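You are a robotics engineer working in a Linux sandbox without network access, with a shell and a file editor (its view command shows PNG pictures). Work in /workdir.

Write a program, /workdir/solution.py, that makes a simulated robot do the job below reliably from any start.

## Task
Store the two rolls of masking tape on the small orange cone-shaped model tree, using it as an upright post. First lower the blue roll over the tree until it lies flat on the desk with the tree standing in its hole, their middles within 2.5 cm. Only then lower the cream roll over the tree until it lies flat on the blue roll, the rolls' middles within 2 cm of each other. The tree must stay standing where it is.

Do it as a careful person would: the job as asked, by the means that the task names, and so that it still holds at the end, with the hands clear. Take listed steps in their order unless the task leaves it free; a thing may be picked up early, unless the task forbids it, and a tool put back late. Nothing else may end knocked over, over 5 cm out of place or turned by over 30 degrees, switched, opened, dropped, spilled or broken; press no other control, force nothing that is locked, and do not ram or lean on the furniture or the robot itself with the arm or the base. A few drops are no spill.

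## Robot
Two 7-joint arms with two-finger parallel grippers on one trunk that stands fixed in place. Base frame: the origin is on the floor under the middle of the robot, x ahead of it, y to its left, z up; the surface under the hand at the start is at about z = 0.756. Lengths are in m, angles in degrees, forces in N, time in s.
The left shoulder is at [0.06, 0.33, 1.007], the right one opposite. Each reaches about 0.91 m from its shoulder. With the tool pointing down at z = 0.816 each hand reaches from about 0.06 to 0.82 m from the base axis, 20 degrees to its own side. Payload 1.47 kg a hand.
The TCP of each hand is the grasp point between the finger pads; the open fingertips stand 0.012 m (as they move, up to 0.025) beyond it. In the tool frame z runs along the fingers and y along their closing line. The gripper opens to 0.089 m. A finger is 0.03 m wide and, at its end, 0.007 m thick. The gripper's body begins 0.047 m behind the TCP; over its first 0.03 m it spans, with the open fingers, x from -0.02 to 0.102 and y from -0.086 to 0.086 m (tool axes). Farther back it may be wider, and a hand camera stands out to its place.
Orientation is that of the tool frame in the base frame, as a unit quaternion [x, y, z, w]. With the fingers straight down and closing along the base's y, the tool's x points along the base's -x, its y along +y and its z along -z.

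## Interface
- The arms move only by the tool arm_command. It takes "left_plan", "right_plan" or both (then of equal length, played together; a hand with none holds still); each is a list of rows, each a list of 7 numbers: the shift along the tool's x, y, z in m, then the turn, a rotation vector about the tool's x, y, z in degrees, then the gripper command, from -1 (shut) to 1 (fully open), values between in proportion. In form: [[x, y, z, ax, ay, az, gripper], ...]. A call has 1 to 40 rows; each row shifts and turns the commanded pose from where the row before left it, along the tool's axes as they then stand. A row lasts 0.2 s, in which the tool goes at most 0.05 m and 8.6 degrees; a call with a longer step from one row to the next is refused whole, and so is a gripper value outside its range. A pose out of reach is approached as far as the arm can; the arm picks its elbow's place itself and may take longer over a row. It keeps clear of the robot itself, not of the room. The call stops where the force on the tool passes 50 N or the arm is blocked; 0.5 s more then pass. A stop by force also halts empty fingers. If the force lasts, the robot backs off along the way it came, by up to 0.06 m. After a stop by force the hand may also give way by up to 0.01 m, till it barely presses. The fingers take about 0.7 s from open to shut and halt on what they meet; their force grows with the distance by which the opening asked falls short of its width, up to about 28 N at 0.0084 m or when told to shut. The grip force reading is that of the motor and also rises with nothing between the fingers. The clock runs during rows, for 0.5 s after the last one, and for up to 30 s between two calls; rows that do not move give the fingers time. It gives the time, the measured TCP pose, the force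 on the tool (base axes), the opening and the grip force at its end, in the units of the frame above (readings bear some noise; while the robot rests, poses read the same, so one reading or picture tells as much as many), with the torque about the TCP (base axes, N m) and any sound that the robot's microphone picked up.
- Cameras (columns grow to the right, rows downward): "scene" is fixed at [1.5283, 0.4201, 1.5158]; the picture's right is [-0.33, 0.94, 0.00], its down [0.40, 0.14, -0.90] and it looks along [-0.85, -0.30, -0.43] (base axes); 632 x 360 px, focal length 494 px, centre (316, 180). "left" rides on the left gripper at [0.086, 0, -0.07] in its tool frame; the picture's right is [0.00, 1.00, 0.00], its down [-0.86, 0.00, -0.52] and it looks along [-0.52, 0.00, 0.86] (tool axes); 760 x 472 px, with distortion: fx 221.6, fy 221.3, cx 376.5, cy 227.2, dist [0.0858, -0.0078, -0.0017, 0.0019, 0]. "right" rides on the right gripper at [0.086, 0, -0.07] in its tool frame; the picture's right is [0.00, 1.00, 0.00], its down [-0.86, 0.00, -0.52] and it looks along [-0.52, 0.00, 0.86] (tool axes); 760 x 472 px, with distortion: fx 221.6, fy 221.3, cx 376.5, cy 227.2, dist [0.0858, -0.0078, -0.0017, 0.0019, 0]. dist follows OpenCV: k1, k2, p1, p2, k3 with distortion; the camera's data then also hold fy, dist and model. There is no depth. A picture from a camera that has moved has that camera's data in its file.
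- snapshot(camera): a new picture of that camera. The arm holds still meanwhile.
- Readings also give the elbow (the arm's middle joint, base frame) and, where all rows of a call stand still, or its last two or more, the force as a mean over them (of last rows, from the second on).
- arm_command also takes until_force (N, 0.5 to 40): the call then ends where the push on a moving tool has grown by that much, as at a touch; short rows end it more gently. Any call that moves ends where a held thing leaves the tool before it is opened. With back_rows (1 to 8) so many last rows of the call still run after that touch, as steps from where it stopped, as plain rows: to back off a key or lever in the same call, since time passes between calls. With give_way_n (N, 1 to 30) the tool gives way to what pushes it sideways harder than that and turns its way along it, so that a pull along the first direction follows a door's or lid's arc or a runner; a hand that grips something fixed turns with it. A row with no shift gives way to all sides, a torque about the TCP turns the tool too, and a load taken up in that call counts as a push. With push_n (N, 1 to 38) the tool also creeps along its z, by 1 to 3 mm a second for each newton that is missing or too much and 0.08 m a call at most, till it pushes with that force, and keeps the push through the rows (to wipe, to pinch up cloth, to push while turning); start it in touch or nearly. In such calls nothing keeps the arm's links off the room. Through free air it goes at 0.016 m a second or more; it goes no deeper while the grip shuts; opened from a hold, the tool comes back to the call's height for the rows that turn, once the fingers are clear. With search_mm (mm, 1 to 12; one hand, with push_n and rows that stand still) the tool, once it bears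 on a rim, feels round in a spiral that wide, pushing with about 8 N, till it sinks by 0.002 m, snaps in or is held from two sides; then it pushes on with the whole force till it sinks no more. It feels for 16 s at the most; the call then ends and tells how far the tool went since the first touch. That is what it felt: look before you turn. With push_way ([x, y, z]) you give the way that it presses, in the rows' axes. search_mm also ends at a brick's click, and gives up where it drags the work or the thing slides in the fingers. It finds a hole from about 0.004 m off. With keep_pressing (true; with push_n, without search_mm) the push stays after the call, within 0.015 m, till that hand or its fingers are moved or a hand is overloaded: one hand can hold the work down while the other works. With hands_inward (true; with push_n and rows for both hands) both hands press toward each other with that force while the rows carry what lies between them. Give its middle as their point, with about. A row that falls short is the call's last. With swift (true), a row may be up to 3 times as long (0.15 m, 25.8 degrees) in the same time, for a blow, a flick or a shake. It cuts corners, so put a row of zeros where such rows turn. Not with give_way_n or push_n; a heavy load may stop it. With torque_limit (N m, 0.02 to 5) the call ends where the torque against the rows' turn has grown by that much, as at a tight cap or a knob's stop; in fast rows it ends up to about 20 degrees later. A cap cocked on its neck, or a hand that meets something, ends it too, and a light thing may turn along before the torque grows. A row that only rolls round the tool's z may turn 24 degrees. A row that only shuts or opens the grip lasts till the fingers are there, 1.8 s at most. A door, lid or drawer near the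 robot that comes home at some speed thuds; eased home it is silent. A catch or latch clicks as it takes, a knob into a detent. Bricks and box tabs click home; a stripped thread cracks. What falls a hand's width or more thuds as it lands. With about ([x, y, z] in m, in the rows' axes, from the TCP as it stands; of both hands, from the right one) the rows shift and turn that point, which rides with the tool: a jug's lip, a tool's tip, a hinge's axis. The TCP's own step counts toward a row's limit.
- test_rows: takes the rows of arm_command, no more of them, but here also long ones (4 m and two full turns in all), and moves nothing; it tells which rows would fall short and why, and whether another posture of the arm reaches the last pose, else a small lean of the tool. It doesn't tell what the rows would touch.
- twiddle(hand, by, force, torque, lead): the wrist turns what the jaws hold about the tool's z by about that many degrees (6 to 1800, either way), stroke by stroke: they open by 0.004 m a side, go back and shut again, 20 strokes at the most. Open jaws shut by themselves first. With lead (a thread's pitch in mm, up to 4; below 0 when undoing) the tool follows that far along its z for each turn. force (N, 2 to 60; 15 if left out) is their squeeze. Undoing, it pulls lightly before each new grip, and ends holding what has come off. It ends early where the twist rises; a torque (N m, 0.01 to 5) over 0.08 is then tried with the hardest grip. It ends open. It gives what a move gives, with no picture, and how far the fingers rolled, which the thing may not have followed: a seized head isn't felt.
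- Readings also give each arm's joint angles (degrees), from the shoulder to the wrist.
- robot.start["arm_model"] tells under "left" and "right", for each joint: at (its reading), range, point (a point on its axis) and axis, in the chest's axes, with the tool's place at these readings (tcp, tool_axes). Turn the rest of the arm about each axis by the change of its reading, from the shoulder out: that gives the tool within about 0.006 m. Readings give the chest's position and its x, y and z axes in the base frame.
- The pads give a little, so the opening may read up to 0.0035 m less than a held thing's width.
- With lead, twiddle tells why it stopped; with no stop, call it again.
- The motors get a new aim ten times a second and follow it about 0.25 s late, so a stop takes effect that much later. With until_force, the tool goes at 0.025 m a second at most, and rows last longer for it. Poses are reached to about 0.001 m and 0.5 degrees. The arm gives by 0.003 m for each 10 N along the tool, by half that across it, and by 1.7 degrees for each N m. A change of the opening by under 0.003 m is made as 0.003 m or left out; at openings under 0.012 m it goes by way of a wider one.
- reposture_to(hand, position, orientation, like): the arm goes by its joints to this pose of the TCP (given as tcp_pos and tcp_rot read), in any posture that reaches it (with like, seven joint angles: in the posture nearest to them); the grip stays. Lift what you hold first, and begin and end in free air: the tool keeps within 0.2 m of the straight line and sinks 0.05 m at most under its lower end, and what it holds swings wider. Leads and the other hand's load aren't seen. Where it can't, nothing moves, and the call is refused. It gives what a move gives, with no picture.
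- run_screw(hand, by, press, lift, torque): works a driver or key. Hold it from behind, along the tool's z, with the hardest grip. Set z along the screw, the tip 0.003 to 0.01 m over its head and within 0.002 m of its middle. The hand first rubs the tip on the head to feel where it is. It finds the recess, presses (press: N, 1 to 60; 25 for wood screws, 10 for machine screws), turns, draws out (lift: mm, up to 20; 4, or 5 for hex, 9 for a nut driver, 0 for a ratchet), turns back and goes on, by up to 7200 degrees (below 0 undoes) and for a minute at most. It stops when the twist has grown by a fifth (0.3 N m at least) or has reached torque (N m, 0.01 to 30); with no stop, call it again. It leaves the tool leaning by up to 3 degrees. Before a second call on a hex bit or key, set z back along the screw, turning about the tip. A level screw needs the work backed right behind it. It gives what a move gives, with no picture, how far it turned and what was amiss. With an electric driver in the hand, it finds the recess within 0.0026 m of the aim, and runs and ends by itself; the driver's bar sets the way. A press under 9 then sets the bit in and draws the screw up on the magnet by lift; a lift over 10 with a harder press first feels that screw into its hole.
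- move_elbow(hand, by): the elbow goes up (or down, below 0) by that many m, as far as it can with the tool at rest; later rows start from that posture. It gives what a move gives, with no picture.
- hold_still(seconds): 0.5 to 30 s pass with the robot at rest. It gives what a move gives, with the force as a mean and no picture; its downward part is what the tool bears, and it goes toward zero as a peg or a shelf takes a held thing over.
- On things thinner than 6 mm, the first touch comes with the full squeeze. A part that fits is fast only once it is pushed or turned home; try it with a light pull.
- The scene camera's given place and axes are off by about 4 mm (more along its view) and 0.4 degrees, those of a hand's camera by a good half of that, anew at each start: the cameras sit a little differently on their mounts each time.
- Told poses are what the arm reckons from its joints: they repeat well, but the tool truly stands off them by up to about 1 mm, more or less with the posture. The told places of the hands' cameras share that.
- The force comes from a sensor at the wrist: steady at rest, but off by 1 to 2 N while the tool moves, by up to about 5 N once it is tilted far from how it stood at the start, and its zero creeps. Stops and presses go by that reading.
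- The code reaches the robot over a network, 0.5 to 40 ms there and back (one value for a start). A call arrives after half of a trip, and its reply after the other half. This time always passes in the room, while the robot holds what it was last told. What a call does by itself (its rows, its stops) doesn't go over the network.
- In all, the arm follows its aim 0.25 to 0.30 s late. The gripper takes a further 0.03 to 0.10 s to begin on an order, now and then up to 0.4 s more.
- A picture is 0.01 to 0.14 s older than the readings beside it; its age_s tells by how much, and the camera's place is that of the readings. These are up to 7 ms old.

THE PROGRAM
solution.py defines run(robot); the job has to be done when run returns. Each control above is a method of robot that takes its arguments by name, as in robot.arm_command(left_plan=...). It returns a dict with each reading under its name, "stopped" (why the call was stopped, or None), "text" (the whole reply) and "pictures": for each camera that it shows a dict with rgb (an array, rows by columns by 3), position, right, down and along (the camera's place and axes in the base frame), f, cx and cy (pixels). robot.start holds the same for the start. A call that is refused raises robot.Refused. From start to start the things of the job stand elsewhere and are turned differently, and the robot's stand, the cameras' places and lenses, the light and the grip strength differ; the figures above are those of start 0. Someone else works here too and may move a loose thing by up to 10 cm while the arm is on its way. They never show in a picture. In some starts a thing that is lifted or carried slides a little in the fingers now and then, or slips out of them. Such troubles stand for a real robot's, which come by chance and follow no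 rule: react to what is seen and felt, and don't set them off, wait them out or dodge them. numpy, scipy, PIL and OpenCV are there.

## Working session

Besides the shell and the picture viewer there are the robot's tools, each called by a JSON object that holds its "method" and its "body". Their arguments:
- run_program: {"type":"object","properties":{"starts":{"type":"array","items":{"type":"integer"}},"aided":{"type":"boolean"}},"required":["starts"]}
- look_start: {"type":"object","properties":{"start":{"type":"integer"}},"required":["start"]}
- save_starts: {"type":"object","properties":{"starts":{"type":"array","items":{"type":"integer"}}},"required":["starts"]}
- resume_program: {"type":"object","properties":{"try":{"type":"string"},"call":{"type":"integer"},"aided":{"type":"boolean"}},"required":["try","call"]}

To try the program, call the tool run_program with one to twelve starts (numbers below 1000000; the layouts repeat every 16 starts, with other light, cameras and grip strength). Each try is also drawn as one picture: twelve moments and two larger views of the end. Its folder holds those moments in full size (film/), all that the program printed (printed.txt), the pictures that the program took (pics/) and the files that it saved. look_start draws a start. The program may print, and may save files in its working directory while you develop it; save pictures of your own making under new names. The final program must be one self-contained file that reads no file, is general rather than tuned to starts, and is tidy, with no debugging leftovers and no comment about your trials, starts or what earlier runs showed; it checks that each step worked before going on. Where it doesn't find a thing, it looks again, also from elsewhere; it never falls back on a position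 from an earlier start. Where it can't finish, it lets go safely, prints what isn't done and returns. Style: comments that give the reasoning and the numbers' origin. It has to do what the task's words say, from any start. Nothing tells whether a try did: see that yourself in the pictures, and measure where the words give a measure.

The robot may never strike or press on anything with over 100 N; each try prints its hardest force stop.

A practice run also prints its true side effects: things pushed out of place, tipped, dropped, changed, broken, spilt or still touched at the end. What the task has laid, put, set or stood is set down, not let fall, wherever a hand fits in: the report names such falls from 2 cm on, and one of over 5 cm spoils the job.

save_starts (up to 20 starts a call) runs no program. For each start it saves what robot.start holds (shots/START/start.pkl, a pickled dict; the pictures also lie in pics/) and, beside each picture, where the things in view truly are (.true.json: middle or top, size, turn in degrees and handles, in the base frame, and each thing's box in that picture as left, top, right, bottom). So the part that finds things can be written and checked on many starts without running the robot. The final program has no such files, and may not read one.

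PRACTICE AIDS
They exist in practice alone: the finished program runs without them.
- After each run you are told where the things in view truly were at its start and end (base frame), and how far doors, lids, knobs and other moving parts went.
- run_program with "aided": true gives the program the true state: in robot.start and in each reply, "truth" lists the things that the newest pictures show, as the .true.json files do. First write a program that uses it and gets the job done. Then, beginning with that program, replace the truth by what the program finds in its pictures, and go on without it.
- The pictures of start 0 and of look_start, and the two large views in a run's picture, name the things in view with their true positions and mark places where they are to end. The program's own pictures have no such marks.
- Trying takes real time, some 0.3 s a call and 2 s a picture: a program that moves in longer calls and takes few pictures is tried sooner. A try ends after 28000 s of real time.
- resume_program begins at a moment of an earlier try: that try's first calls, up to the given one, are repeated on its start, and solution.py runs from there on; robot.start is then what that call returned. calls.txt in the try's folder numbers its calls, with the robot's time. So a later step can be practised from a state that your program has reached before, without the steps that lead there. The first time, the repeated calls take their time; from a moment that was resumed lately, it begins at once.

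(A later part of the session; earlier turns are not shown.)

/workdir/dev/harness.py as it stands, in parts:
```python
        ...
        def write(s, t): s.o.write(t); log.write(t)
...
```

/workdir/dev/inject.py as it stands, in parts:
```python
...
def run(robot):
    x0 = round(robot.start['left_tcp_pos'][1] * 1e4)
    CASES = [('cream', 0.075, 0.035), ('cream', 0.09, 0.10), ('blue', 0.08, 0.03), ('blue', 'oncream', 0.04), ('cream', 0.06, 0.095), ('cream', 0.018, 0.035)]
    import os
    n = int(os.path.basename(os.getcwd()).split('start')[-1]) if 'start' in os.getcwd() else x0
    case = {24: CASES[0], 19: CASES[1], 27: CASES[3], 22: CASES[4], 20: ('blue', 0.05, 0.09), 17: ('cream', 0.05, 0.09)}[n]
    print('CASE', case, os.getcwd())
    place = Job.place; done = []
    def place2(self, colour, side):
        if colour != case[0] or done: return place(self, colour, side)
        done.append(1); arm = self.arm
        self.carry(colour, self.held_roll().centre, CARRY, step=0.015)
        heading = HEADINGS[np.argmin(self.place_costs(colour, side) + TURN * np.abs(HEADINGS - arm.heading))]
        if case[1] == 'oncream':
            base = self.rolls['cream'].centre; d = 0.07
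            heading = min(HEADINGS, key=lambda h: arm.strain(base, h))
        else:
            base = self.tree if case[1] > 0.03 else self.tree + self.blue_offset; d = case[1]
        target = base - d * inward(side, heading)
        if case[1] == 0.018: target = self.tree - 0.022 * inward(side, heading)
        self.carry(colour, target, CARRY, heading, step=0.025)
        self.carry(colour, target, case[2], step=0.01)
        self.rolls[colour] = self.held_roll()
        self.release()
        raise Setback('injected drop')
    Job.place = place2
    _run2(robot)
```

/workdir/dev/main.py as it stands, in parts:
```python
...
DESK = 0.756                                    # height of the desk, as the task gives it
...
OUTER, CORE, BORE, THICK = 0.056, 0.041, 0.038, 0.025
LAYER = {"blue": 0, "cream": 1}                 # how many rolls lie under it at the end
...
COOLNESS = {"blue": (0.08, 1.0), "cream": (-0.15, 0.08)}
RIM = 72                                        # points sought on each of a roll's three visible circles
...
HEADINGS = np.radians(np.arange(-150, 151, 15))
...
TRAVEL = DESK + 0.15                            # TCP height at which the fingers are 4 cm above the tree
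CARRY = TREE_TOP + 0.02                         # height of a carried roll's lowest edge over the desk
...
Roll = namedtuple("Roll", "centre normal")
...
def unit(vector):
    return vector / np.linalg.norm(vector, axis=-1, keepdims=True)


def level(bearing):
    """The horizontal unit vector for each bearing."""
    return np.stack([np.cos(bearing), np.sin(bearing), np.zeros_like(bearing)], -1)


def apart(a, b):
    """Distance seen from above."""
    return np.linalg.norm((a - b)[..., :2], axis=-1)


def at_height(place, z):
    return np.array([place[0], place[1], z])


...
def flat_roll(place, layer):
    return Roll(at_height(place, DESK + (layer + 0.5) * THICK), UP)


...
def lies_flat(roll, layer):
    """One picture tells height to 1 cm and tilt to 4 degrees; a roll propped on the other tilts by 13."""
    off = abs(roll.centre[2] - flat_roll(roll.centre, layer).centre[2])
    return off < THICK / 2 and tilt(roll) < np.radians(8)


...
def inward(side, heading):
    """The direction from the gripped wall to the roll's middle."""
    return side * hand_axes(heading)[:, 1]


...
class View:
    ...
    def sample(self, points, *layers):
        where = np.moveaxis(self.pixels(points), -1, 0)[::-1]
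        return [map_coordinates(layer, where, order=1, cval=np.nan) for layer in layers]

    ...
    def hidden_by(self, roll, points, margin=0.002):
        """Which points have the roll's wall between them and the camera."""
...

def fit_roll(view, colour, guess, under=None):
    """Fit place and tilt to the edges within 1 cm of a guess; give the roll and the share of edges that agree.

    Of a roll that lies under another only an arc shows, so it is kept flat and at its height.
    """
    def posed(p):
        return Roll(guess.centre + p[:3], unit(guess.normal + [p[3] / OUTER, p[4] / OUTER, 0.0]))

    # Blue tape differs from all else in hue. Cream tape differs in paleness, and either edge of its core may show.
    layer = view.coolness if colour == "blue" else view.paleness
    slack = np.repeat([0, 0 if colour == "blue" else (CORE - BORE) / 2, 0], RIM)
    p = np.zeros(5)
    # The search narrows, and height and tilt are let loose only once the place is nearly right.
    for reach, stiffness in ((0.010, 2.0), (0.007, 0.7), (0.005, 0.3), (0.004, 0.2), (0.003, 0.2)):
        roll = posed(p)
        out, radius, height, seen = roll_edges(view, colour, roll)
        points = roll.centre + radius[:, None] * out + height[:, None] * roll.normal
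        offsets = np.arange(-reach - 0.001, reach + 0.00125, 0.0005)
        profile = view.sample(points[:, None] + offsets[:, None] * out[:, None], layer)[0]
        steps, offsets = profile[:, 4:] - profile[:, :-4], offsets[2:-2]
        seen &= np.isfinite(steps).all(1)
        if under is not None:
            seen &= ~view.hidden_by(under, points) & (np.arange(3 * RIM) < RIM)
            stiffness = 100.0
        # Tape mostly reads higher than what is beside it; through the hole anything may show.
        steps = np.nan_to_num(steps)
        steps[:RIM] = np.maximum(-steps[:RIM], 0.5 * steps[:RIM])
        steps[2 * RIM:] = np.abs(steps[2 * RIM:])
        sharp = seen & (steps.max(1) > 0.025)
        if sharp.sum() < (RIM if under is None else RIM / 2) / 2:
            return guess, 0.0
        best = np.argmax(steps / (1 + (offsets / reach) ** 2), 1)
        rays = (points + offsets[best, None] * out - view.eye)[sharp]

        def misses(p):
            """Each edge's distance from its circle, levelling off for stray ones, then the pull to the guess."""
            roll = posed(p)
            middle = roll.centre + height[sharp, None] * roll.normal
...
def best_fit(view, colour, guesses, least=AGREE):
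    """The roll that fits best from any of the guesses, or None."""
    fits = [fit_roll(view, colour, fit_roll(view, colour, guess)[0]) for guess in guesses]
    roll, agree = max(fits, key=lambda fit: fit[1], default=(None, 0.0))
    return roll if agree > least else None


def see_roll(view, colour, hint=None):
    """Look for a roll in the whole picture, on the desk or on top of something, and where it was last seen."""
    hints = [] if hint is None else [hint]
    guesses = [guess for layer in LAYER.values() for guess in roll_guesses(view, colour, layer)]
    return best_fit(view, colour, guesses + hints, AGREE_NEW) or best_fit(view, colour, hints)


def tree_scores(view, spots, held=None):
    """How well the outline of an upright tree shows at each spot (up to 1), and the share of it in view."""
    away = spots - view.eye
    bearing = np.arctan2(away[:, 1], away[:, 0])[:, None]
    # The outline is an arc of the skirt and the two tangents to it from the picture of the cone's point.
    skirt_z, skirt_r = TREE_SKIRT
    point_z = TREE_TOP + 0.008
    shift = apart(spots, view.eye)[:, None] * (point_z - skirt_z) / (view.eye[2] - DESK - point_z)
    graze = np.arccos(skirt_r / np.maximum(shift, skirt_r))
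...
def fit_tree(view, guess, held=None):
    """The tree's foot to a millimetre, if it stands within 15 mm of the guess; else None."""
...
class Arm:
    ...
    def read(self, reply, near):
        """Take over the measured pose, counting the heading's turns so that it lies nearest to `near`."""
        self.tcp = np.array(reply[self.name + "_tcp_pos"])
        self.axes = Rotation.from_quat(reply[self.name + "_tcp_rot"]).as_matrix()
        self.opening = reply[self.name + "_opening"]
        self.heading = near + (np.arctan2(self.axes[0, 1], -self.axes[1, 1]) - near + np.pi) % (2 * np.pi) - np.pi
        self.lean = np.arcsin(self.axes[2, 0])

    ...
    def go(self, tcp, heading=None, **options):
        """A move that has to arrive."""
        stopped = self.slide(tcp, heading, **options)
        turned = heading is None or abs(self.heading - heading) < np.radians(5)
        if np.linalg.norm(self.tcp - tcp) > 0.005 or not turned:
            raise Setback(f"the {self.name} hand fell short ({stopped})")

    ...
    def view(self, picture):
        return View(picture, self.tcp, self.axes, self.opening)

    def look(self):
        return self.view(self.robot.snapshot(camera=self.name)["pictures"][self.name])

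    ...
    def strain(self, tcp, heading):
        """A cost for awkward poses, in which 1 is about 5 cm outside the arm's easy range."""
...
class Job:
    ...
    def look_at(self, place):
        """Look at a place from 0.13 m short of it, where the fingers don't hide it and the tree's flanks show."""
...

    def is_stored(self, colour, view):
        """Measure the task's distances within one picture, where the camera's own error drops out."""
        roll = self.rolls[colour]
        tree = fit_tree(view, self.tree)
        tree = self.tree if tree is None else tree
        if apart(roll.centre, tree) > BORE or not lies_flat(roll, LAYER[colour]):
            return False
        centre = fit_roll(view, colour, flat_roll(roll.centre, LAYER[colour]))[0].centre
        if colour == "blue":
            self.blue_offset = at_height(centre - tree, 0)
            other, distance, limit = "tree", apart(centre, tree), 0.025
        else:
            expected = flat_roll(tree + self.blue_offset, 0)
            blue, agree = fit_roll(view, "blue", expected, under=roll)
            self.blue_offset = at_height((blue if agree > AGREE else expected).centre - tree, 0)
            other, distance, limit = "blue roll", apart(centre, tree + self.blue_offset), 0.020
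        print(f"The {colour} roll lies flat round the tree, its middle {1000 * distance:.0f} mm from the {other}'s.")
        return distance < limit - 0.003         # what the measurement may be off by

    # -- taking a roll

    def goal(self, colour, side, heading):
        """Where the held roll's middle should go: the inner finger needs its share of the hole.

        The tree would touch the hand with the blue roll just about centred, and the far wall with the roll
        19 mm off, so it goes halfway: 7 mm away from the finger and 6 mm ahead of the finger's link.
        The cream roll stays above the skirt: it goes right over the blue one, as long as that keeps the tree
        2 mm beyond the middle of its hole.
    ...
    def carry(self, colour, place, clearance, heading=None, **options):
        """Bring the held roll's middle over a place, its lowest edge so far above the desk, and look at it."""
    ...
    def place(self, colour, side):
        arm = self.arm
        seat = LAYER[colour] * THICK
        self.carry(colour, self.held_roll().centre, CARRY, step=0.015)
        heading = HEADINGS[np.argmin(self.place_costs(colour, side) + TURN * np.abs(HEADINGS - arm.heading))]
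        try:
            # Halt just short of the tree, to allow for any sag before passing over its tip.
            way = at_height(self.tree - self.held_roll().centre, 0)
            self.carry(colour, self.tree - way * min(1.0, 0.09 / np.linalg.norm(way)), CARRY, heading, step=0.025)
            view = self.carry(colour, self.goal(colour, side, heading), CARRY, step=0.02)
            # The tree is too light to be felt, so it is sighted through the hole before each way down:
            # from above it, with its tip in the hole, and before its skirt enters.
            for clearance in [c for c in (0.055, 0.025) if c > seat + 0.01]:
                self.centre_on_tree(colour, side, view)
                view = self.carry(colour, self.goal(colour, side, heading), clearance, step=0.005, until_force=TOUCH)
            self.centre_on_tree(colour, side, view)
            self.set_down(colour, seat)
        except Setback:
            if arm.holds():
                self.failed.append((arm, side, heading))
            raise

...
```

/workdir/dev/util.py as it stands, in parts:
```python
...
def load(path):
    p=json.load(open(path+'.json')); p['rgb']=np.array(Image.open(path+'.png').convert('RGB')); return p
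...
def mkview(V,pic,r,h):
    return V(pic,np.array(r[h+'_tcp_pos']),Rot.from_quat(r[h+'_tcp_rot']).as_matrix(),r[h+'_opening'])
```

{"method": "run_program", "body": {"starts": [24,19], "aided": true}}

```text
start 24: the program ran to its end; ended at 944 s after 624 calls; force stops 0; side effects: none; picture: runs/013_start24/film.png
truly, at the start (base frame, m): masking tape middle [0.39, 0.418, 0.768], turned -57.0 degrees; desk window side top [0.33, -0.01, 0.756], turned 90.0 degrees; masking tape middle [0.334, -0.096, 0.768], turned -97.0 degrees; model tree middle [0.385, 0.121, 0.796], turned 90.0 degrees; desk lamp arm middle [0.546, -0.134, 1.292], turned to 0.1 degrees (shut -15.0, open 35.0); model lorry middle [0.6, 0.382, 0.776], turned 90.0 degrees; calculator plus key middle [0.652, 0.062, 0.771], slid to -0.0 (shut 0.0, open 0.002); calculator equals key middle [0.652, 0.084, 0.771], slid to -0.0 (shut 0.0, open 0.002); calculator point key middle [0.652, 0.106, 0.771], slid to -0.0 (shut 0.0, open 0.002); calculator minus key middle [0.674, 0.062, 0.771], slid to -0.0 (shut 0.0, open 0.002); calculator three key middle [0.674, 0.084, 0.771], slid to -0.0 (shut 0.0, open 0.002); calculator zero key middle [0.652, 0.128, 0.771], slid to -0.0 (shut 0.0, open 0.002); calculator two key middle [0.674, 0.106, 0.771], slid to -0.0 (shut 0.0, open 0.002); calculator times key middle [0.696, 0.062, 0.771], slid to -0.0 (shut 0.0, open 0.002); calculator one key middle [0.674, 0.128, 0.771], slid to -0.0 (shut 0.0, open 0.002); calculator six key middle [0.696, 0.084, 0.771], slid to -0.0 (shut 0.0, open 0.002)
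truly, at the end (base frame, m): masking tape middle [0.378, 0.417, 0.768], turned -103.0 degrees; desk window side top [0.33, -0.01, 0.756], turned 90.0 degrees; masking tape middle [0.334, -0.096, 0.768], turned -97.0 degrees; model tree middle [0.385, 0.121, 0.796], turned 90.0 degrees; computer power button middle [0.542, -0.574, 0.891], slid to -0.0 (shut 0.0, open 0.002); desk lamp middle [0.555, -0.45, 1.041], turned 90.0 degrees; model lorry middle [0.6, 0.382, 0.776], turned 90.0 degrees; desk lamp switch middle [0.592, -0.42, 0.783], turned to -0.0 degrees (shut 0.0, open 40.0); calculator zero key middle [0.652, 0.128, 0.771], slid to -0.0 (shut 0.0, open 0.002); calculator point key middle [0.652, 0.106, 0.771], slid to -0.0 (shut 0.0, open 0.002); calculator one key middle [0.674, 0.128, 0.771], slid to -0.0 (shut 0.0, open 0.002); calculator equals key middle [0.652, 0.084, 0.771], slid to -0.0 (shut 0.0, open 0.002); calculator two key middle [0.674, 0.106, 0.771], slid to -0.0 (shut 0.0, open 0.002); calculator four key middle [0.696, 0.128, 0.771], slid to -0.0 (shut 0.0, open 0.002); computer middle [0.613, -0.8, 0.983], turned 121.0 degrees; calculator three key middle [0.674, 0.084, 0.771], slid to -0.0 (shut 0.0, open 0.002)
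truly, parts that move: desk lamp arm turns from -15 (shut) to 35 (open) degrees: 0.1 at the start, 0.1 to 0.1 on the way, 0.1 at the end; calculator plus key slides from 0 (shut) to 2 (open) mm: -0 at the start, -0 to -0 on the way, -0 at the end; calculator equals key slides from 0 (shut) to 2 (open) mm: -0 at the start, -0 to -0 on the way, -0 at the end; calculator point key slides from 0 (shut) to 2 (open) mm: -0 at the start, -0 to -0 on the way, -0 at the end; calculator minus key slides from 0 (shut) to 2 (open) mm: -0 at the start, -0 to -0 on the way, -0 at the end; calculator three key slides from 0 (shut) to 2 (open) mm: -0 at the start, -0 to -0 on the way, -0 at the end; calculator zero key slides from 0 (shut) to 2 (open) mm: -0 at the start, -0 to -0 on the way, -0 at the end; calculator two key slides from 0 (shut) to 2 (open) mm: -0 at the start, -0 to -0 on the way, -0 at the end
blue roll: it has moved
24 1 0 1 5 0 3 7 OUT OUT 7
12 1 4 0 1 OUT 8 7 5 1 6
0 1 1 0 0 1 1 1 1 1 0

start 19: the program ran to its end; ended at 805 s after 579 calls; force stops 0; side effects: none; picture: runs/013_start19/film.png
truly, at the start (base frame, m): masking tape middle [0.463, 0.249, 0.768], turned -99.0 degrees; desk window side top [0.43, -0.01, 0.756], turned 90.0 degrees; masking tape middle [0.557, -0.212, 0.768], turned -152.0 degrees; model tree middle [0.41, 0.06, 0.796], turned 90.0 degrees; desk lamp arm middle [0.646, -0.134, 1.292], turned to 0.1 degrees (shut -15.0, open 35.0)
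truly, at the end (base frame, m): masking tape middle [0.463, 0.294, 0.768], turned -8.0 degrees; desk window side top [0.43, -0.01, 0.756], turned 90.0 degrees; masking tape middle [0.557, -0.212, 0.768], turned -152.0 degrees; model tree middle [0.41, 0.06, 0.796], turned 90.0 degrees; desk lamp middle [0.655, -0.45, 1.041], turned 90.0 degrees; model lorry middle [0.7, 0.441, 0.776], turned 90.0 degrees; desk lamp switch middle [0.692, -0.42, 0.783], turned to -0.0 degrees (shut 0.0, open 40.0); calculator zero key middle [0.752, 0.128, 0.771], slid to -0.0 (shut 0.0, open 0.002); calculator point key middle [0.752, 0.106, 0.771], slid to -0.0 (shut 0.0, open 0.002); calculator equals key middle [0.752, 0.084, 0.771], slid to -0.0 (shut 0.0, open 0.002); calculator one key middle [0.774, 0.128, 0.771], slid to -0.0 (shut 0.0, open 0.002); calculator two key middle [0.774, 0.106, 0.771], slid to -0.0 (shut 0.0, open 0.002); calculator plus key middle [0.752, 0.062, 0.771], slid to -0.0 (shut 0.0, open 0.002); calculator three key middle [0.774, 0.084, 0.771], slid to -0.0 (shut 0.0, open 0.002); calculator four key middle [0.796, 0.128, 0.771], slid to -0.0 (shut 0.0, open 0.002); calculator five key middle [0.796, 0.106, 0.771], slid to -0.0 (shut 0.0, open 0.002)
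truly, parts that move: desk lamp arm turns from -15 (shut) to 35 (open) degrees: 0.1 at the start, 0.1 to 0.1 on the way, 0.1 at the end; calculator zero key slides from 0 (shut) to 2 (open) mm: -0 at the start, -0 to -0 on the way, -0 at the end; calculator point key slides from 0 (shut) to 2 (open) mm: -0 at the start, -0 to -0 on the way, -0 at the end; calculator equals key slides from 0 (shut) to 2 (open) mm: -0 at the start, -0 to -0 on the way, -0 at the end; calculator plus key slides from 0 (shut) to 2 (open) mm: -0 at the start, -0 to -0 on the way, -0 at the end; desk lamp switch turns from 0 (shut) to 40 (open) degrees: -0 at the start, -0 to -0 on the way, -0 at the end; calculator one key slides from 0 (shut) to 2 (open) mm: -0 at the start, -0 to -0 on the way, -0 at the end; calculator two key slides from 0 (shut) to 2 (open) mm: -0 at the start, -0 to -0 on the way, -0 at the end
blue roll: it has moved
24 1 1 OUT 1 2 OUT 3 1 0 OUT
12 2 3 1 OUT 3 OUT 3 1 OUT 1
0 OUT OUT 0 1 0 0 1 1 OUT OUT
```

```bash
cd /workdir/dev && cat > t14.py <<'E'
import glob,re
import numpy as np
rows={}
for d in sorted(glob.glob('/workdir/runs/0[01][0129]_*/log.txt')):
    tag=None
    for l in open(d).read().replace('np.float64','').replace('array','').splitlines():
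        if l.startswith('  snap'):
            tag=l.split()[2]; m=re.search(r'\] (\[[^\[]*\]) (\d+)$',l); T=(np.array(eval(m.group(1))),int(m.group(2))) if m else None
        if 'fit_tree' in l and T and T[1]<3:
            p,_,s,w=eval(l.split('fit_tree')[1])
            rows.setdefault(tag,[]).append((s[0],w[0],np.hypot(*(np.array(p)-T[0])[:2])*1000 if p else -1,d.split('/')[3]))
for t,r in rows.items():
    print(t,len(r),'lowest',[(a,b,round(float(c)),d[4:]) for a,b,c,d in sorted(r)[:8]],'maxerr',np.sort([x[2] for x in r])[-5:].round())
E
python3 t14.py
cat > t15.py <<'E'
from util import *
from main import *
for run_ in sorted(glob.glob('/workdir/runs/01[02]_*'))+sorted(glob.glob('/workdir/runs/009_*')):
    f=sorted(glob.glob(run_+'/snap*look_at.pkl'),key=lambda p:int(p.split('snap')[1].split('_')[0]))[-1]; d=pickle.load(open(f,'rb'))
    if not d['stored'] or len(d['K']['rolls'])<2: continue
    v=mkview(View,d['pic'],d['r'],d['cam']); B,C=sorted((np.array(t[0]) for t in d['K']['rolls']),key=lambda c:c[2])
    roll=see_roll(v,'cream',Roll(*d['rolls']['cream']))
    if roll is None: continue
    c=fit_roll(v,'cream',flat_roll(roll.centre,1))[0].centre
    b,q=fit_roll(v,'blue',flat_roll(c+(B-C)+(0.003,0.002,0),0),under=roll)
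    print(run_[-11:],round(q,2),((b.centre-c)*1000)[:2].round(),((B-C)*1000)[:2].round())
E
python3 t15.py
```

```text
010_start16 0.0 [2. 6.] [-1.  4.]
010_start17 0.0 [4. 2.] [1. 0.]
010_start19 0.0 [ 5. -1.] [ 2. -3.]
010_start20 0.0 [3. 2.] [0. 0.]
010_start23 0.0 [2. 2.] [-1.  0.]
010_start25 0.0 [ 5. -5.] [ 2. -7.]
010_start27 0.0 [3. 1.] [ 0. -1.]
010_start31 0.0 [4. 4.] [1. 2.]
012_start19 0.0 [4. 1.] [ 1. -1.]
012_start22 1.0 [30.  5.] [31.  6.]
012_start24 0.0 [5. 5.] [2. 3.]
012_start27 0.0 [3. 1.] [ 0. -1.]
009_start18 0.0 [5. 3.] [2. 1.]
009_start21 0.0 [4. 0.] [ 1. -2.]
009_start24 0.0 [4. 5.] [1. 3.]
009_start25 0.0 [  2. -13.] [ -1. -15.]Traceback (most recent call last):
  File "/workdir/dev/t14.py", line 9, in <module>
    if 'fit_tree' in l and T and T[1]<3:
                           ^
NameError: name 'T' is not defined
```

```bash
cd /workdir/dev && sed -i 's/    tag=None/    tag=T=None/' t14.py && python3 t14.py; cat > t16.py <<'E'
from util import *
from main import *
def overhang(view, cream):
    out = level(np.arange(RIM) * 2 * np.pi / RIM)
    beyond = np.arange(0, 0.04, 0.001)[:, None]
    points = at_height(cream.centre, DESK + THICK) + (OUTER + beyond[..., None]) * out
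    blue = view.sample(points, view.coolness)[0] > 2 * COOLNESS["blue"][0]
    unbroken = np.logical_and.accumulate(blue | view.hidden_by(cream, points, 0.003))
    shows = np.max(beyond * (blue & unbroken), 0)
    return np.percentile(shows, 95) * unit(shows ** 2 @ out + 1e-9)
for run_ in sorted(glob.glob('/workdir/runs/01[012]_*'))+sorted(glob.glob('/workdir/runs/009_*')):
    f=sorted(glob.glob(run_+'/snap*look_at.pkl'),key=lambda p:int(p.split('snap')[1].split('_')[0]))[-1]; d=pickle.load(open(f,'rb'))
    if not d['stored'] or len(d['K']['rolls'])<2: continue
    v=mkview(View,d['pic'],d['r'],d['cam']); B,C=sorted((np.array(t[0]) for t in d['K']['rolls']),key=lambda c:c[2])
    roll=see_roll(v,'cream',Roll(*d['rolls']['cream']))
    if roll is None or C[2]<0.79: continue
    c=fit_roll(v,'cream',flat_roll(roll.centre,1))[0]
    print(run_[-11:],(overhang(v,c)*1000)[:2].round(),((B-C)*1000)[:2].round(),'cam',((v.eye-C)*1000)[:2].round(), round(c.centre[2],4))
E
python3 t16.py
```

```text
look_at 282 lowest [(0.0, 0.0, -1, 'start21'), (0.0, 0.0, -1, 'start24'), (0.0, 0.0, -1, 'start24'), (0.0, 0.0, -1, 'start25'), (0.0, 0.0, -1, 'start25'), (0.0, 0.0, -1, 'start16'), (0.0, 0.0, -1, 'start19'), (0.0, 0.0, -1, 'start20')] maxerr [ 9.  9. 10. 10. 11.]
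check_hold 102 lowest [(0.76, 0.72, 7, 'start22'), (0.84, 0.63, 2, 'start31'), (0.88, 0.64, 0, 'start19'), (0.88, 0.77, 5, 'start22'), (0.89, 0.75, 3, 'start16'), (0.92, 0.72, 1, 'start19'), (0.93, 0.69, 2, 'start17'), (0.93, 0.86, 3, 'start20')] maxerr [6. 6. 7. 7. 7.]
stands 30 lowest [(0.96, 1.0, 1, 'start19'), (0.96, 1.0, 1, 'start19'), (0.96, 1.0, 5, 'start24'), (0.97, 1.0, 3, 'start17'), (0.98, 1.0, 5, 'start24'), (0.98, 1.0, 5, 'start24'), (0.98, 1.0, 5, 'start24'), (0.99, 1.0, 1, 'start22')] maxerr [5. 5. 6. 6. 6.]
010_start16 [-0.  0.] [-1.  4.] cam [-74.  24.] 0.7879
010_start17 [0. 0.] [1. 0.] cam [-75. -22.] 0.7954
010_start19 [0. 0.] [ 2. -3.] cam [-77. -20.] 0.7953
010_start20 [0. 0.] [0. 0.] cam [-78.  22.] 0.7962
010_start23 [0. 0.] [-1.  0.] cam [-55. -53.] 0.794
010_start25 [0. 0.] [ 2. -7.] cam [-51.  53.] 0.7982
010_start27 [0. 0.] [ 0. -1.] cam [-20.  75.] 0.7936
010_start31 [0. 0.] [1. 2.] cam [-41. -69.] 0.7964
011_start17 [0. 0.] [7. 8.] cam [-73. -20.] 0.7955
011_start19 [0. 0.] [ 0. -1.] cam [-77. -21.] 0.7953
011_start20 [0. 0.] [ 1. -1.] cam [-76.  20.] 0.7962
011_start22 [0. 0.] [17.  6.] cam [-67. -39.] 0.7962
012_start19 [0. 0.] [ 1. -1.] cam [-77. -21.] 0.7955
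012_start22 [29.  5.] [31.  6.] cam [-68. -38.] 0.7924
012_start24 [0. 0.] [2. 3.] cam [-64. -36.] 0.797
012_start27 [0. 0.] [ 0. -1.] cam [-19.  79.] 0.7937
009_start18 [0. 0.] [2. 1.] cam [-56. -52.] 0.7943
009_start21 [-1. -1.] [ 1. -2.] cam [-68. -40.] 0.7936
009_start24 [0. 0.] [1. 3.] cam [-64. -38.] 0.7973
009_start25 [ -6. -12.] [ -1. -15.] cam [-52.  53.] 0.7973
```

```bash
cd /workdir/dev && python3 - <<'E'
s=open('main.py').read()
def rep(a,b):
    global s
    assert s.count(a)==1,(s.count(a),a); s=s.replace(a,b)
rep('''def fit_roll(view, colour, guess, under=None):
    """Fit place and tilt to the edges within 1 cm of a guess; give the roll and the share of edges that agree.

    Of a roll that lies under another only an arc shows, so it is kept flat and at its height.
    """
''','''def fit_roll(view, colour, guess):
    """Fit place and tilt to the edges within 1 cm of a guess; give the roll and the share of edges that agree."""
''')
rep('''        if under is not None:
            seen &= ~view.hidden_by(under, points) & (np.arange(3 * RIM) < RIM)
            stiffness = 100.0
''','')
rep("if sharp.sum() < (RIM if under is None else RIM / 2) / 2:","if sharp.sum() < RIM / 2:")
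rep('''def tree_scores(view''','''def overhang(view, cream):
    """How far and which way the blue roll sticks out under the cream one. Seen from above, 1 cm stays hidden."""
    out = level(np.arange(RIM) * 2 * np.pi / RIM)
    beyond = np.arange(0.001, 0.04, 0.001)[:, None]
    points = at_height(cream.centre, DESK + THICK) + (OUTER + beyond[..., None]) * out
    blue = view.sample(points, view.coolness)[0] > 2 * COOLNESS["blue"][0]
    joined = np.logical_and.accumulate(blue | view.hidden_by(cream, points, 0.003))
    shows = np.max(beyond * (blue & joined), 0)
    return np.percentile(shows, 95) * unit(shows ** 2 @ out) if shows.any() else np.zeros(3)


def tree_scores(view''')
a=s.index('    def is_stored'); b=s.index('    # -- taking a roll')
s=s[:a]+'''    def is_stored(self, colour, view):
        """Measure the task's distances within one picture, where the camera's own error drops out."""
        roll = self.rolls[colour]
        tree = fit_tree(view, self.tree)
        tree = self.tree if tree is None else tree
        if apart(roll.centre, tree) > BORE or not lies_flat(roll, LAYER[colour]):
            return False
        self.offsets[colour] = at_height(roll.centre - tree, 0)
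        if colour == "blue":
            other, distance, limit = "tree", apart(roll.centre, tree), 0.025
        else:
            # With the TCP 0.05 m short of the rolls, the camera is right above them.
            self.arm.go(at_height(roll.centre, TRAVEL) - 0.05 * level(self.arm.heading))
            view = self.arm.look()
            shift = overhang(view, best_fit(view, colour, [roll]) or roll)
            self.blue_offset = at_height(roll.centre + shift - tree, 0)
            other, distance, limit = "blue roll", max(np.linalg.norm(shift), 0.01), 0.020
        print(f"The {colour} roll lies flat round the tree, within {1000 * distance:.0f} mm of the {other}'s middle.")
        return distance < limit - 0.003         # what the measurement may be off by

'''+s[b:]
rep('''        self.offsets[colour] = at_height(roll.centre - tree, 0)
        if colour == "blue":
''','''        if colour == "blue":
            self.blue_offset = at_height(roll.centre - tree, 0)
''')
rep('''            # Halt just short of the tree, to allow for any sag before passing over its tip.
''','''            # Halt just clear of the tree and a roll round it, to allow for any droop before passing over its tip.
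''')
rep("min(1.0, 0.09 / np.linalg.norm(way))","min(1.0, 0.125 / np.linalg.norm(way))")
rep("view = self.carry(colour, self.goal(colour, side, heading), CARRY, step=0.02)","view = self.carry(colour, self.goal(colour, side, heading), CARRY, step=0.025)")
open('main.py','w').write(s)
s=open('inject.py').read()
s=s.replace("case = {24: CASES[0], 19: CASES[1], 27: CASES[3], 22: CASES[4], 20: ('blue', 0.05, 0.09), 17: ('cream', 0.05, 0.09)}[n]","case = {20: ('cream', 0.09, 0.10), 22: ('cream', 0.10, 0.10), 17: ('cream', 0.018, 0.03), 27: ('cream', 0.018, 0.03), 26: ('blue', 0.085, 0.10), 28: ('cream', 0.08, 0.04)}[n]")
s=s.replace("if case[1] == 0.018: target = self.tree - 0.022 * inward(side, heading)","if case[1] == 0.018: target = self.tree - 0.016 * unit(self.blue_offset); heading = min(HEADINGS, key=lambda h: -inward(side, h) @ unit(self.blue_offset) + arm.strain(self.tree, h))")
open('inject.py','w').write(s)
E
awk 'length>120{print FILENAME": "FNR": "length}' main.py; cat main.py harness.py inject.py > ../solution.py; grep -B1 -E "fit_tree \(\[" ../runs/01[02]_*/log.txt | grep -A1 look_at | sed 's/np.float64//g; s/array//g' | python3 -c "
import sys,re,numpy as np
L=[l for l in sys.stdin if not l.startswith('--')]
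for a,b in zip(L,L[1:]):
    if 'look_at' in a and 'fit_tree' in b:
        m=re.search(r'\] (\[[^\[]*\]) (\d+)$',a.strip())
        if not m or int(m.group(2))>3: continue
        p=eval(b.split('fit_tree')[1]); e=np.hypot(*(np.array(p[0])-eval(m.group(1)))[:2])
        if e>0.008 or p[2][0]<0.9: print(a.split('/')[2],a.split()[2],round(e*1000),p[2],p[3])
"
```

```text
010_start25 16 9 [1.0] [1.0]
010_start25 18 9 [1.0] [1.0]
010_start25 29 8 [1.0] [1.0]
```

{"method": "run_program", "body": {"starts": [20,22,17,27,26,28], "aided": true}}

```text
start 20: the program ran to its end; ended at 130 s after 103 calls; force stops 0; side effects: none; picture: runs/014_start20/film.png
truly, at the start (base frame, m): masking tape middle [0.429, 0.373, 0.768], turned -84.0 degrees; desk window side top [0.38, -0.06, 0.756], turned 90.0 degrees; masking tape middle [0.419, -0.124, 0.768], turned 13.0 degrees; model tree middle [0.464, 0.015, 0.796], turned 90.0 degrees; calculator plus key middle [0.702, 0.012, 0.771], slid to -0.0 (shut 0.0, open 0.002); calculator equals key middle [0.702, 0.034, 0.771], slid to -0.0 (shut 0.0, open 0.002); calculator minus key middle [0.724, 0.012, 0.771], slid to -0.0 (shut 0.0, open 0.002); calculator point key middle [0.702, 0.056, 0.771], slid to -0.0 (shut 0.0, open 0.002); calculator three key middle [0.724, 0.034, 0.771], slid to -0.0 (shut 0.0, open 0.002); calculator zero key middle [0.702, 0.078, 0.771], slid to -0.0 (shut 0.0, open 0.002); calculator times key middle [0.746, 0.012, 0.771], slid to -0.0 (shut 0.0, open 0.002); calculator two key middle [0.724, 0.056, 0.771], slid to -0.0 (shut 0.0, open 0.002); index card middle [0.765, -0.11, 0.757], turned 94.0 degrees; calculator six key middle [0.746, 0.034, 0.771],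 slid to -0.0 (shut 0.0, open 0.002); calculator one key middle [0.724, 0.078, 0.771], slid to -0.0 (shut 0.0, open 0.002); mug middle [0.77, -0.3, 0.803], turned -70.0 degrees
truly, at the end (base frame, m): masking tape middle [0.455, 0.015, 0.768], turned -111.0 degrees; desk window side top [0.38, -0.06, 0.756], turned 90.0 degrees; masking tape middle [0.455, 0.015, 0.793], turned 4.0 degrees; model tree middle [0.464, 0.015, 0.796], turned 90.0 degrees; desk lamp middle [0.605, -0.5, 1.041], turned 90.0 degrees; desk lamp switch middle [0.642, -0.47, 0.783], turned to -0.0 degrees (shut 0.0, open 40.0)
truly, parts that move: calculator plus key slides from 0 (shut) to 2 (open) mm: -0 at the start, -0 to -0 on the way, -0 at the end; calculator equals key slides from 0 (shut) to 2 (open) mm: -0 at the start, -0 to -0 on the way, -0 at the end; calculator minus key slides from 0 (shut) to 2 (open) mm: -0 at the start, -0 to -0 on the way, -0 at the end; calculator point key slides from 0 (shut) to 2 (open) mm: -0 at the start, -0 to -0 on the way, -0 at the end; calculator three key slides from 0 (shut) to 2 (open) mm: -0 at the start, -0 to -0 on the way, -0 at the end; calculator zero key slides from 0 (shut) to 2 (open) mm: -0 at the start, -0 to -0 on the way, -0 at the end; calculator times key slides from 0 (shut) to 2 (open) mm: -0 at the start, -0 to -0 on the way, -0 at the end; calculator two key slides from 0 (shut) to 2 (open) mm: -0 at the start, -0 to -0 on the way, -0 at the end
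CASE ('cream', 0.09, 0.1) /workdir/runs/014_start20
The blue roll lies flat round the tree, within 10 mm of the tree's middle.
cream roll: injected drop
The cream roll lies flat round the tree, within 10 mm of the blue roll's middle.
Both rolls are stored on the tree.

start 22: the program ran to its end; ended at 126 s after 100 calls; force stops 0; side effects: none; picture: runs/014_start22/film.png
truly, at the start (base frame, m): masking tape middle [0.436, 0.385, 0.768], turned 50.0 degrees; desk window side top [0.43, -0.01, 0.756], turned 90.0 degrees; masking tape middle [0.409, 0.031, 0.768], turned 167.0 degrees; model tree middle [0.474, 0.208, 0.796], turned 90.0 degrees; desk lamp arm middle [0.646, -0.134, 1.292], turned to 0.1 degrees (shut -15.0, open 35.0); calculator plus key middle [0.752, 0.062, 0.771], slid to -0.0 (shut 0.0, open 0.002); calculator equals key middle [0.752, 0.084, 0.771], slid to -0.0 (shut 0.0, open 0.002); calculator point key middle [0.752, 0.106, 0.771], slid to -0.0 (shut 0.0, open 0.002); calculator zero key middle [0.752, 0.128, 0.771], slid to -0.0 (shut 0.0, open 0.002); model lorry middle [0.7, 0.431, 0.776], turned 90.0 degrees; calculator minus key middle [0.774, 0.062, 0.771], slid to -0.0 (shut 0.0, open 0.002); calculator three key middle [0.774, 0.084, 0.771], slid to -0.0 (shut 0.0, open 0.002); calculator two key middle [0.774, 0.106, 0.771], slid to -0.0 (shut 0.0, open 0.002); calculator one key middle [0.774, 0.128, 0.771], slid to -0.0 (shut 0.0, open 0.002); calculator times key middle [0.796, 0.062, 0.771], slid to -0.0 (shut 0.0, open 0.002); calculator six key middle [0.796, 0.084, 0.771], slid to -0.0 (shut 0.0, open 0.002)
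truly, at the end (base frame, m): masking tape middle [0.466, 0.206, 0.768], turned 52.0 degrees; desk window side top [0.43, -0.01, 0.756], turned 90.0 degrees; masking tape middle [0.466, 0.203, 0.793], turned 165.0 degrees; model tree middle [0.474, 0.208, 0.796], turned 90.0 degrees; computer power button middle [0.642, -0.574, 0.891], slid to -0.0 (shut 0.0, open 0.002); desk lamp middle [0.655, -0.45, 1.041], turned 90.0 degrees; desk lamp switch middle [0.692, -0.42, 0.783], turned to -0.0 degrees (shut 0.0, open 40.0); model lorry middle [0.7, 0.431, 0.776], turned 90.0 degrees
truly, parts that move: desk lamp arm turns from -15 (shut) to 35 (open) degrees: 0.1 at the start, 0.1 to 0.1 on the way, 0.1 at the end; calculator plus key slides from 0 (shut) to 2 (open) mm: -0 at the start, -0 to -0 on the way, -0 at the end; calculator equals key slides from 0 (shut) to 2 (open) mm: -0 at the start, -0 to -0 on the way, -0 at the end; calculator point key slides from 0 (shut) to 2 (open) mm: -0 at the start, -0 to -0 on the way, -0 at the end; calculator zero key slides from 0 (shut) to 2 (open) mm: -0 at the start, -0 to -0 on the way, -0 at the end; calculator minus key slides from 0 (shut) to 2 (open) mm: -0 at the start, -0 to -0 on the way, -0 at the end; calculator three key slides from 0 (shut) to 2 (open) mm: -0 at the start, -0 to -0 on the way, -0 at the end; calculator two key slides from 0 (shut) to 2 (open) mm: -0 at the start, -0 to -0 on the way, -0 at the end
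CASE ('cream', 0.1, 0.1) /workdir/runs/014_start22
The blue roll lies flat round the tree, within 9 mm of the tree's middle.
cream roll: injected drop
The cream roll lies flat round the tree, within 10 mm of the blue roll's middle.
Both rolls are stored on the tree.

start 17: the program ran to its end; ended at 129 s after 105 calls; force stops 0; side effects: none; picture: runs/014_start17/film.png
truly, at the start (base frame, m): masking tape middle [0.316, 0.182, 0.768], turned -46.0 degrees; desk window side top [0.38, -0.01, 0.756], turned 90.0 degrees; masking tape middle [0.413, -0.142, 0.768], turned 138.0 degrees; model tree middle [0.459, 0.107, 0.796], turned 90.0 degrees; desk lamp arm middle [0.596, -0.134, 1.292], turned to 0.1 degrees (shut -15.0, open 35.0); mug middle [0.77, -0.25, 0.803], turned -70.0 degrees; desk lamp middle [0.605, -0.45, 1.041], turned 90.0 degrees; desk lamp switch middle [0.642, -0.42, 0.783], turned to -0.0 degrees (shut 0.0, open 40.0); calculator plus key middle [0.702, 0.062, 0.771], slid to -0.0 (shut 0.0, open 0.002); index card middle [0.765, -0.06, 0.757], turned 94.0 degrees; calculator equals key middle [0.702, 0.084, 0.771], slid to -0.0 (shut 0.0, open 0.002); calculator minus key middle [0.724, 0.062, 0.771], slid to -0.0 (shut 0.0, open 0.002); calculator zero key middle [0.702, 0.128, 0.771], slid to -0.0 (shut 0.0, open 0.002)
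truly, at the end (base frame, m): masking tape middle [0.456, 0.098, 0.768], turned -48.0 degrees; desk window side top [0.38, -0.01, 0.756], turned 90.0 degrees; masking tape middle [0.454, 0.099, 0.793], turned -41.0 degrees; model tree middle [0.459, 0.107, 0.796], turned 90.0 degrees; desk lamp middle [0.605, -0.45, 1.041], turned 90.0 degrees; desk lamp switch middle [0.642, -0.42, 0.783], turned to -0.0 degrees (shut 0.0, open 40.0); model lorry middle [0.65, 0.479, 0.776], turned 90.0 degrees
truly, parts that move: desk lamp arm turns from -15 (shut) to 35 (open) degrees: 0.1 at the start, 0.1 to 0.1 on the way, 0.1 at the end; desk lamp switch turns from 0 (shut) to 40 (open) degrees: -0 at the start, -0 to -0 on the way, -0 at the end; calculator plus key slides from 0 (shut) to 2 (open) mm: -0 at the start, -0 to -0 on the way, -0 at the end; calculator equals key slides from 0 (shut) to 2 (open) mm: -0 at the start, -0 to -0 on the way, -0 at the end; calculator minus key slides from 0 (shut) to 2 (open) mm: -0 at the start, -0 to -0 on the way, -0 at the end; calculator zero key slides from 0 (shut) to 2 (open) mm: -0 at the start, -0 to -0 on the way, -0 at the end; calculator point key slides from 0 (shut) to 2 (open) mm: -0 at the start, -0 to -0 on the way, -0 at the end; calculator one key slides from 0 (shut) to 2 (open) mm: -0 at the start, -0 to -0 on the way, -0 at the end
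CASE ('cream', 0.018, 0.03) /workdir/runs/014_start17
The blue roll lies flat round the tree, within 11 mm of the tree's middle.
cream roll: injected drop
The cream roll lies flat round the tree, within 21 mm of the blue roll's middle.
The cream roll lies flat round the tree, within 10 mm of the blue roll's middle.
Both rolls are stored on the tree.

start 27: the program ran to its end; ended at 154 s after 115 calls; force stops 0; side effects: none; picture: runs/014_start27/film.png
truly, at the start (base frame, m): masking tape middle [0.366, -0.037, 0.768], turned 177.0 degrees; desk window side top [0.38, -0.06, 0.756], turned 90.0 degrees; masking tape middle [0.487, -0.192, 0.768], turned 33.0 degrees; model tree middle [0.315, -0.336, 0.796], turned 90.0 degrees; desk lamp middle [0.605, -0.5, 1.041], turned 90.0 degrees; desk lamp arm middle [0.596, -0.184, 1.292], turned to 0.1 degrees (shut -15.0, open 35.0); desk lamp switch middle [0.642, -0.47, 0.783], turned to -0.0 degrees (shut 0.0, open 40.0); calculator plus key middle [0.702, 0.012, 0.771], slid to -0.0 (shut 0.0, open 0.002); calculator equals key middle [0.702, 0.034, 0.771], slid to -0.0 (shut 0.0, open 0.002); calculator point key middle [0.702, 0.056, 0.771], slid to -0.0 (shut 0.0, open 0.002); calculator zero key middle [0.702, 0.078, 0.771], slid to -0.0 (shut 0.0, open 0.002); calculator minus key middle [0.724, 0.012, 0.771], slid to -0.0 (shut 0.0, open 0.002); calculator three key middle [0.724, 0.034, 0.771], slid to -0.0 (shut 0.0, open 0.002); model lorry middle [0.65, 0.175, 0.776], turned 90.0 degrees; calculator two key middle [0.724, 0.056, 0.771], slid to -0.0 (shut 0.0, open 0.002); calculator one key middle [0.724, 0.078, 0.771], slid to -0.0 (shut 0.0, open 0.002)
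truly, at the end (base frame, m): masking tape middle [0.32, -0.33, 0.768], turned 105.0 degrees; desk window side top [0.38, -0.06, 0.756], turned 90.0 degrees; masking tape middle [0.318, -0.333, 0.793], turned 13.0 degrees; model tree middle [0.315, -0.336, 0.796], turned 90.0 degrees; desk lamp middle [0.605, -0.5, 1.041], turned 90.0 degrees; desk lamp switch middle [0.642, -0.47, 0.783], turned to -0.0 degrees (shut 0.0, open 40.0); model lorry middle [0.65, 0.175, 0.776], turned 90.0 degrees
truly, parts that move: desk lamp arm turns from -15 (shut) to 35 (open) degrees: 0.1 at the start, 0.1 to 0.1 on the way, 0.1 at the end; desk lamp switch turns from 0 (shut) to 40 (open) degrees: -0 at the start, -0 to -0 on the way, -0 at the end; calculator plus key slides from 0 (shut) to 2 (open) mm: -0 at the start, -0 to -0 on the way, -0 at the end; calculator equals key slides from 0 (shut) to 2 (open) mm: -0 at the start, -0 to -0 on the way, -0 at the end; calculator point key slides from 0 (shut) to 2 (open) mm: -0 at the start, -0 to -0 on the way, -0 at the end; calculator zero key slides from 0 (shut) to 2 (open) mm: -0 at the start, -0 to -0 on the way, -0 at the end; calculator minus key slides from 0 (shut) to 2 (open) mm: -0 at the start, -0 to -0 on the way, -0 at the end; calculator three key slides from 0 (shut) to 2 (open) mm: -0 at the start, -0 to -0 on the way, -0 at the end
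CASE ('cream', 0.018, 0.03) /workdir/runs/014_start27
blue roll: it has moved
The blue roll lies flat round the tree, within 10 mm of the tree's middle.
cream roll: injected drop
The cream roll lies flat round the tree, within 19 mm of the blue roll's middle.
The cream roll lies flat round the tree, within 10 mm of the blue roll's middle.
Both rolls are stored on the tree.

start 26: the program ran to its end; ended at 129 s after 100 calls; force stops 0; side effects: none; picture: runs/014_start26/film.png
truly, at the start (base frame, m): masking tape middle [0.488, 0.315, 0.768], turned 178.0 degrees; desk window side top [0.38, -0.01, 0.756], turned 90.0 degrees; masking tape middle [0.343, -0.107, 0.768], turned 137.0 degrees; model tree middle [0.385, 0.104, 0.796], turned 90.0 degrees; model lorry middle [0.65, 0.492, 0.776], turned 90.0 degrees; calculator plus key middle [0.702, 0.062, 0.771], slid to -0.0 (shut 0.0, open 0.002); calculator equals key middle [0.702, 0.084, 0.771], slid to -0.0 (shut 0.0, open 0.002); calculator minus key middle [0.724, 0.062, 0.771], slid to -0.0 (shut 0.0, open 0.002); mug middle [0.77, -0.25, 0.803], turned -70.0 degrees; index card middle [0.765, -0.06, 0.757], turned 94.0 degrees; calculator point key middle [0.702, 0.106, 0.771], slid to -0.0 (shut 0.0, open 0.002); calculator three key middle [0.724, 0.084, 0.771], slid to -0.0 (shut 0.0, open 0.002); calculator times key middle [0.746, 0.062, 0.771], slid to -0.0 (shut 0.0, open 0.002); calculator zero key middle [0.702, 0.128, 0.771], slid to -0.0 (shut 0.0, open 0.002); calculator two key middle [0.724, 0.106, 0.771], slid to -0.0 (shut 0.0, open 0.002); calculator six key middle [0.746, 0.084, 0.771], slid to -0.0 (shut 0.0, open 0.002)
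truly, at the end (base frame, m): masking tape middle [0.385, 0.111, 0.768], turned -138.0 degrees; desk window side top [0.38, -0.01, 0.756], turned 90.0 degrees; masking tape middle [0.381, 0.109, 0.793], turned 153.0 degrees; model tree middle [0.385, 0.104, 0.796], turned 90.0 degrees; desk lamp middle [0.605, -0.45, 1.041], turned 90.0 degrees; desk lamp switch middle [0.642, -0.42, 0.783], turned to -0.0 degrees (shut 0.0, open 40.0)
truly, parts that move: calculator plus key slides from 0 (shut) to 2 (open) mm: -0 at the start, -0 to -0 on the way, -0 at the end; calculator equals key slides from 0 (shut) to 2 (open) mm: -0 at the start, -0 to -0 on the way, -0 at the end; calculator minus key slides from 0 (shut) to 2 (open) mm: -0 at the start, -0 to -0 on the way, -0 at the end; calculator point key slides from 0 (shut) to 2 (open) mm: -0 at the start, -0 to -0 on the way, -0 at the end; calculator three key slides from 0 (shut) to 2 (open) mm: -0 at the start, -0 to -0 on the way, -0 at the end; calculator times key slides from 0 (shut) to 2 (open) mm: -0 at the start, -0 to -0 on the way, -0 at the end; calculator zero key slides from 0 (shut) to 2 (open) mm: -0 at the start, -0 to -0 on the way, -0 at the end; calculator two key slides from 0 (shut) to 2 (open) mm: -0 at the start, -0 to -0 on the way, -0 at the end
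CASE ('blue', 0.085, 0.1) /workdir/runs/014_start26
blue roll: injected drop
The blue roll lies flat round the tree, within 8 mm of the tree's middle.
The cream roll lies flat round the tree, within 10 mm of the blue roll's middle.
Both rolls are stored on the tree.

start 28: the program ran to its end; ended at 352 s after 243 calls; force stops 0; side effects: none; picture: runs/014_start28/film.png
truly, at the start (base frame, m): masking tape middle [0.474, 0.417, 0.768], turned -113.0 degrees; desk window side top [0.38, -0.01, 0.756], turned 90.0 degrees; masking tape middle [0.412, -0.114, 0.768], turned 53.0 degrees; model tree middle [0.405, 0.142, 0.796], turned 90.0 degrees; desk lamp arm middle [0.596, -0.134, 1.292], turned to 0.1 degrees (shut -15.0, open 35.0); model lorry middle [0.65, 0.427, 0.776], turned 90.0 degrees
truly, at the end (base frame, m): masking tape middle [0.41, 0.126, 0.768], turned -109.0 degrees; desk window side top [0.38, -0.01, 0.756], turned 90.0 degrees; masking tape middle [0.412, 0.114, 0.793], turned 91.0 degrees; model tree middle [0.423, 0.117, 0.796], turned 88.0 degrees; computer power button middle [0.592, -0.575, 0.891], slid to -0.0 (shut 0.0, open 0.002); desk lamp middle [0.605, -0.45, 1.041], turned 90.0 degrees; desk lamp switch middle [0.642, -0.42, 0.783], turned to -0.0 degrees (shut 0.0, open 40.0); model lorry middle [0.65, 0.427, 0.776], turned 90.0 degrees
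truly, parts that move: desk lamp arm turns from -15 (shut) to 35 (open) degrees: 0.1 at the start, 0.1 to 0.1 on the way, 0.1 at the end; calculator plus key slides from 0 (shut) to 2 (open) mm: -0 at the start, -0 to -0 on the way, -0 at the end; calculator equals key slides from 0 (shut) to 2 (open) mm: -0 at the start, -0 to -0 on the way, -0 at the end; calculator point key slides from 0 (shut) to 2 (open) mm: -0 at the start, -0 to -0 on the way, -0 at the end; calculator minus key slides from 0 (shut) to 2 (open) mm: -0 at the start, -0 to -0 on the way, -0 at the end; calculator zero key slides from 0 (shut) to 2 (open) mm: -0 at the start, -0 to -0 on the way, -0 at the end; calculator three key slides from 0 (shut) to 2 (open) mm: -0 at the start, -0 to -0 on the way, -0 at the end; calculator two key slides from 0 (shut) to 2 (open) mm: -0 at the start, -0 to -0 on the way, -0 at the end
CASE ('cream', 0.08, 0.04) /workdir/runs/014_start28
The blue roll lies flat round the tree, within 11 mm of the tree's middle.
cream roll: injected drop
cream roll: it has slid too far in the fingers
cream roll: it has slid too far in the fingers
cream roll: it has slid too far in the fingers
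cream roll: it has slid too far in the fingers
cream roll: it has slid too far in the fingers
cream roll: it has slid too far in the fingers
The cream roll lies flat round the tree, within 11 mm of the blue roll's middle.
Both rolls are stored on the tree.
```

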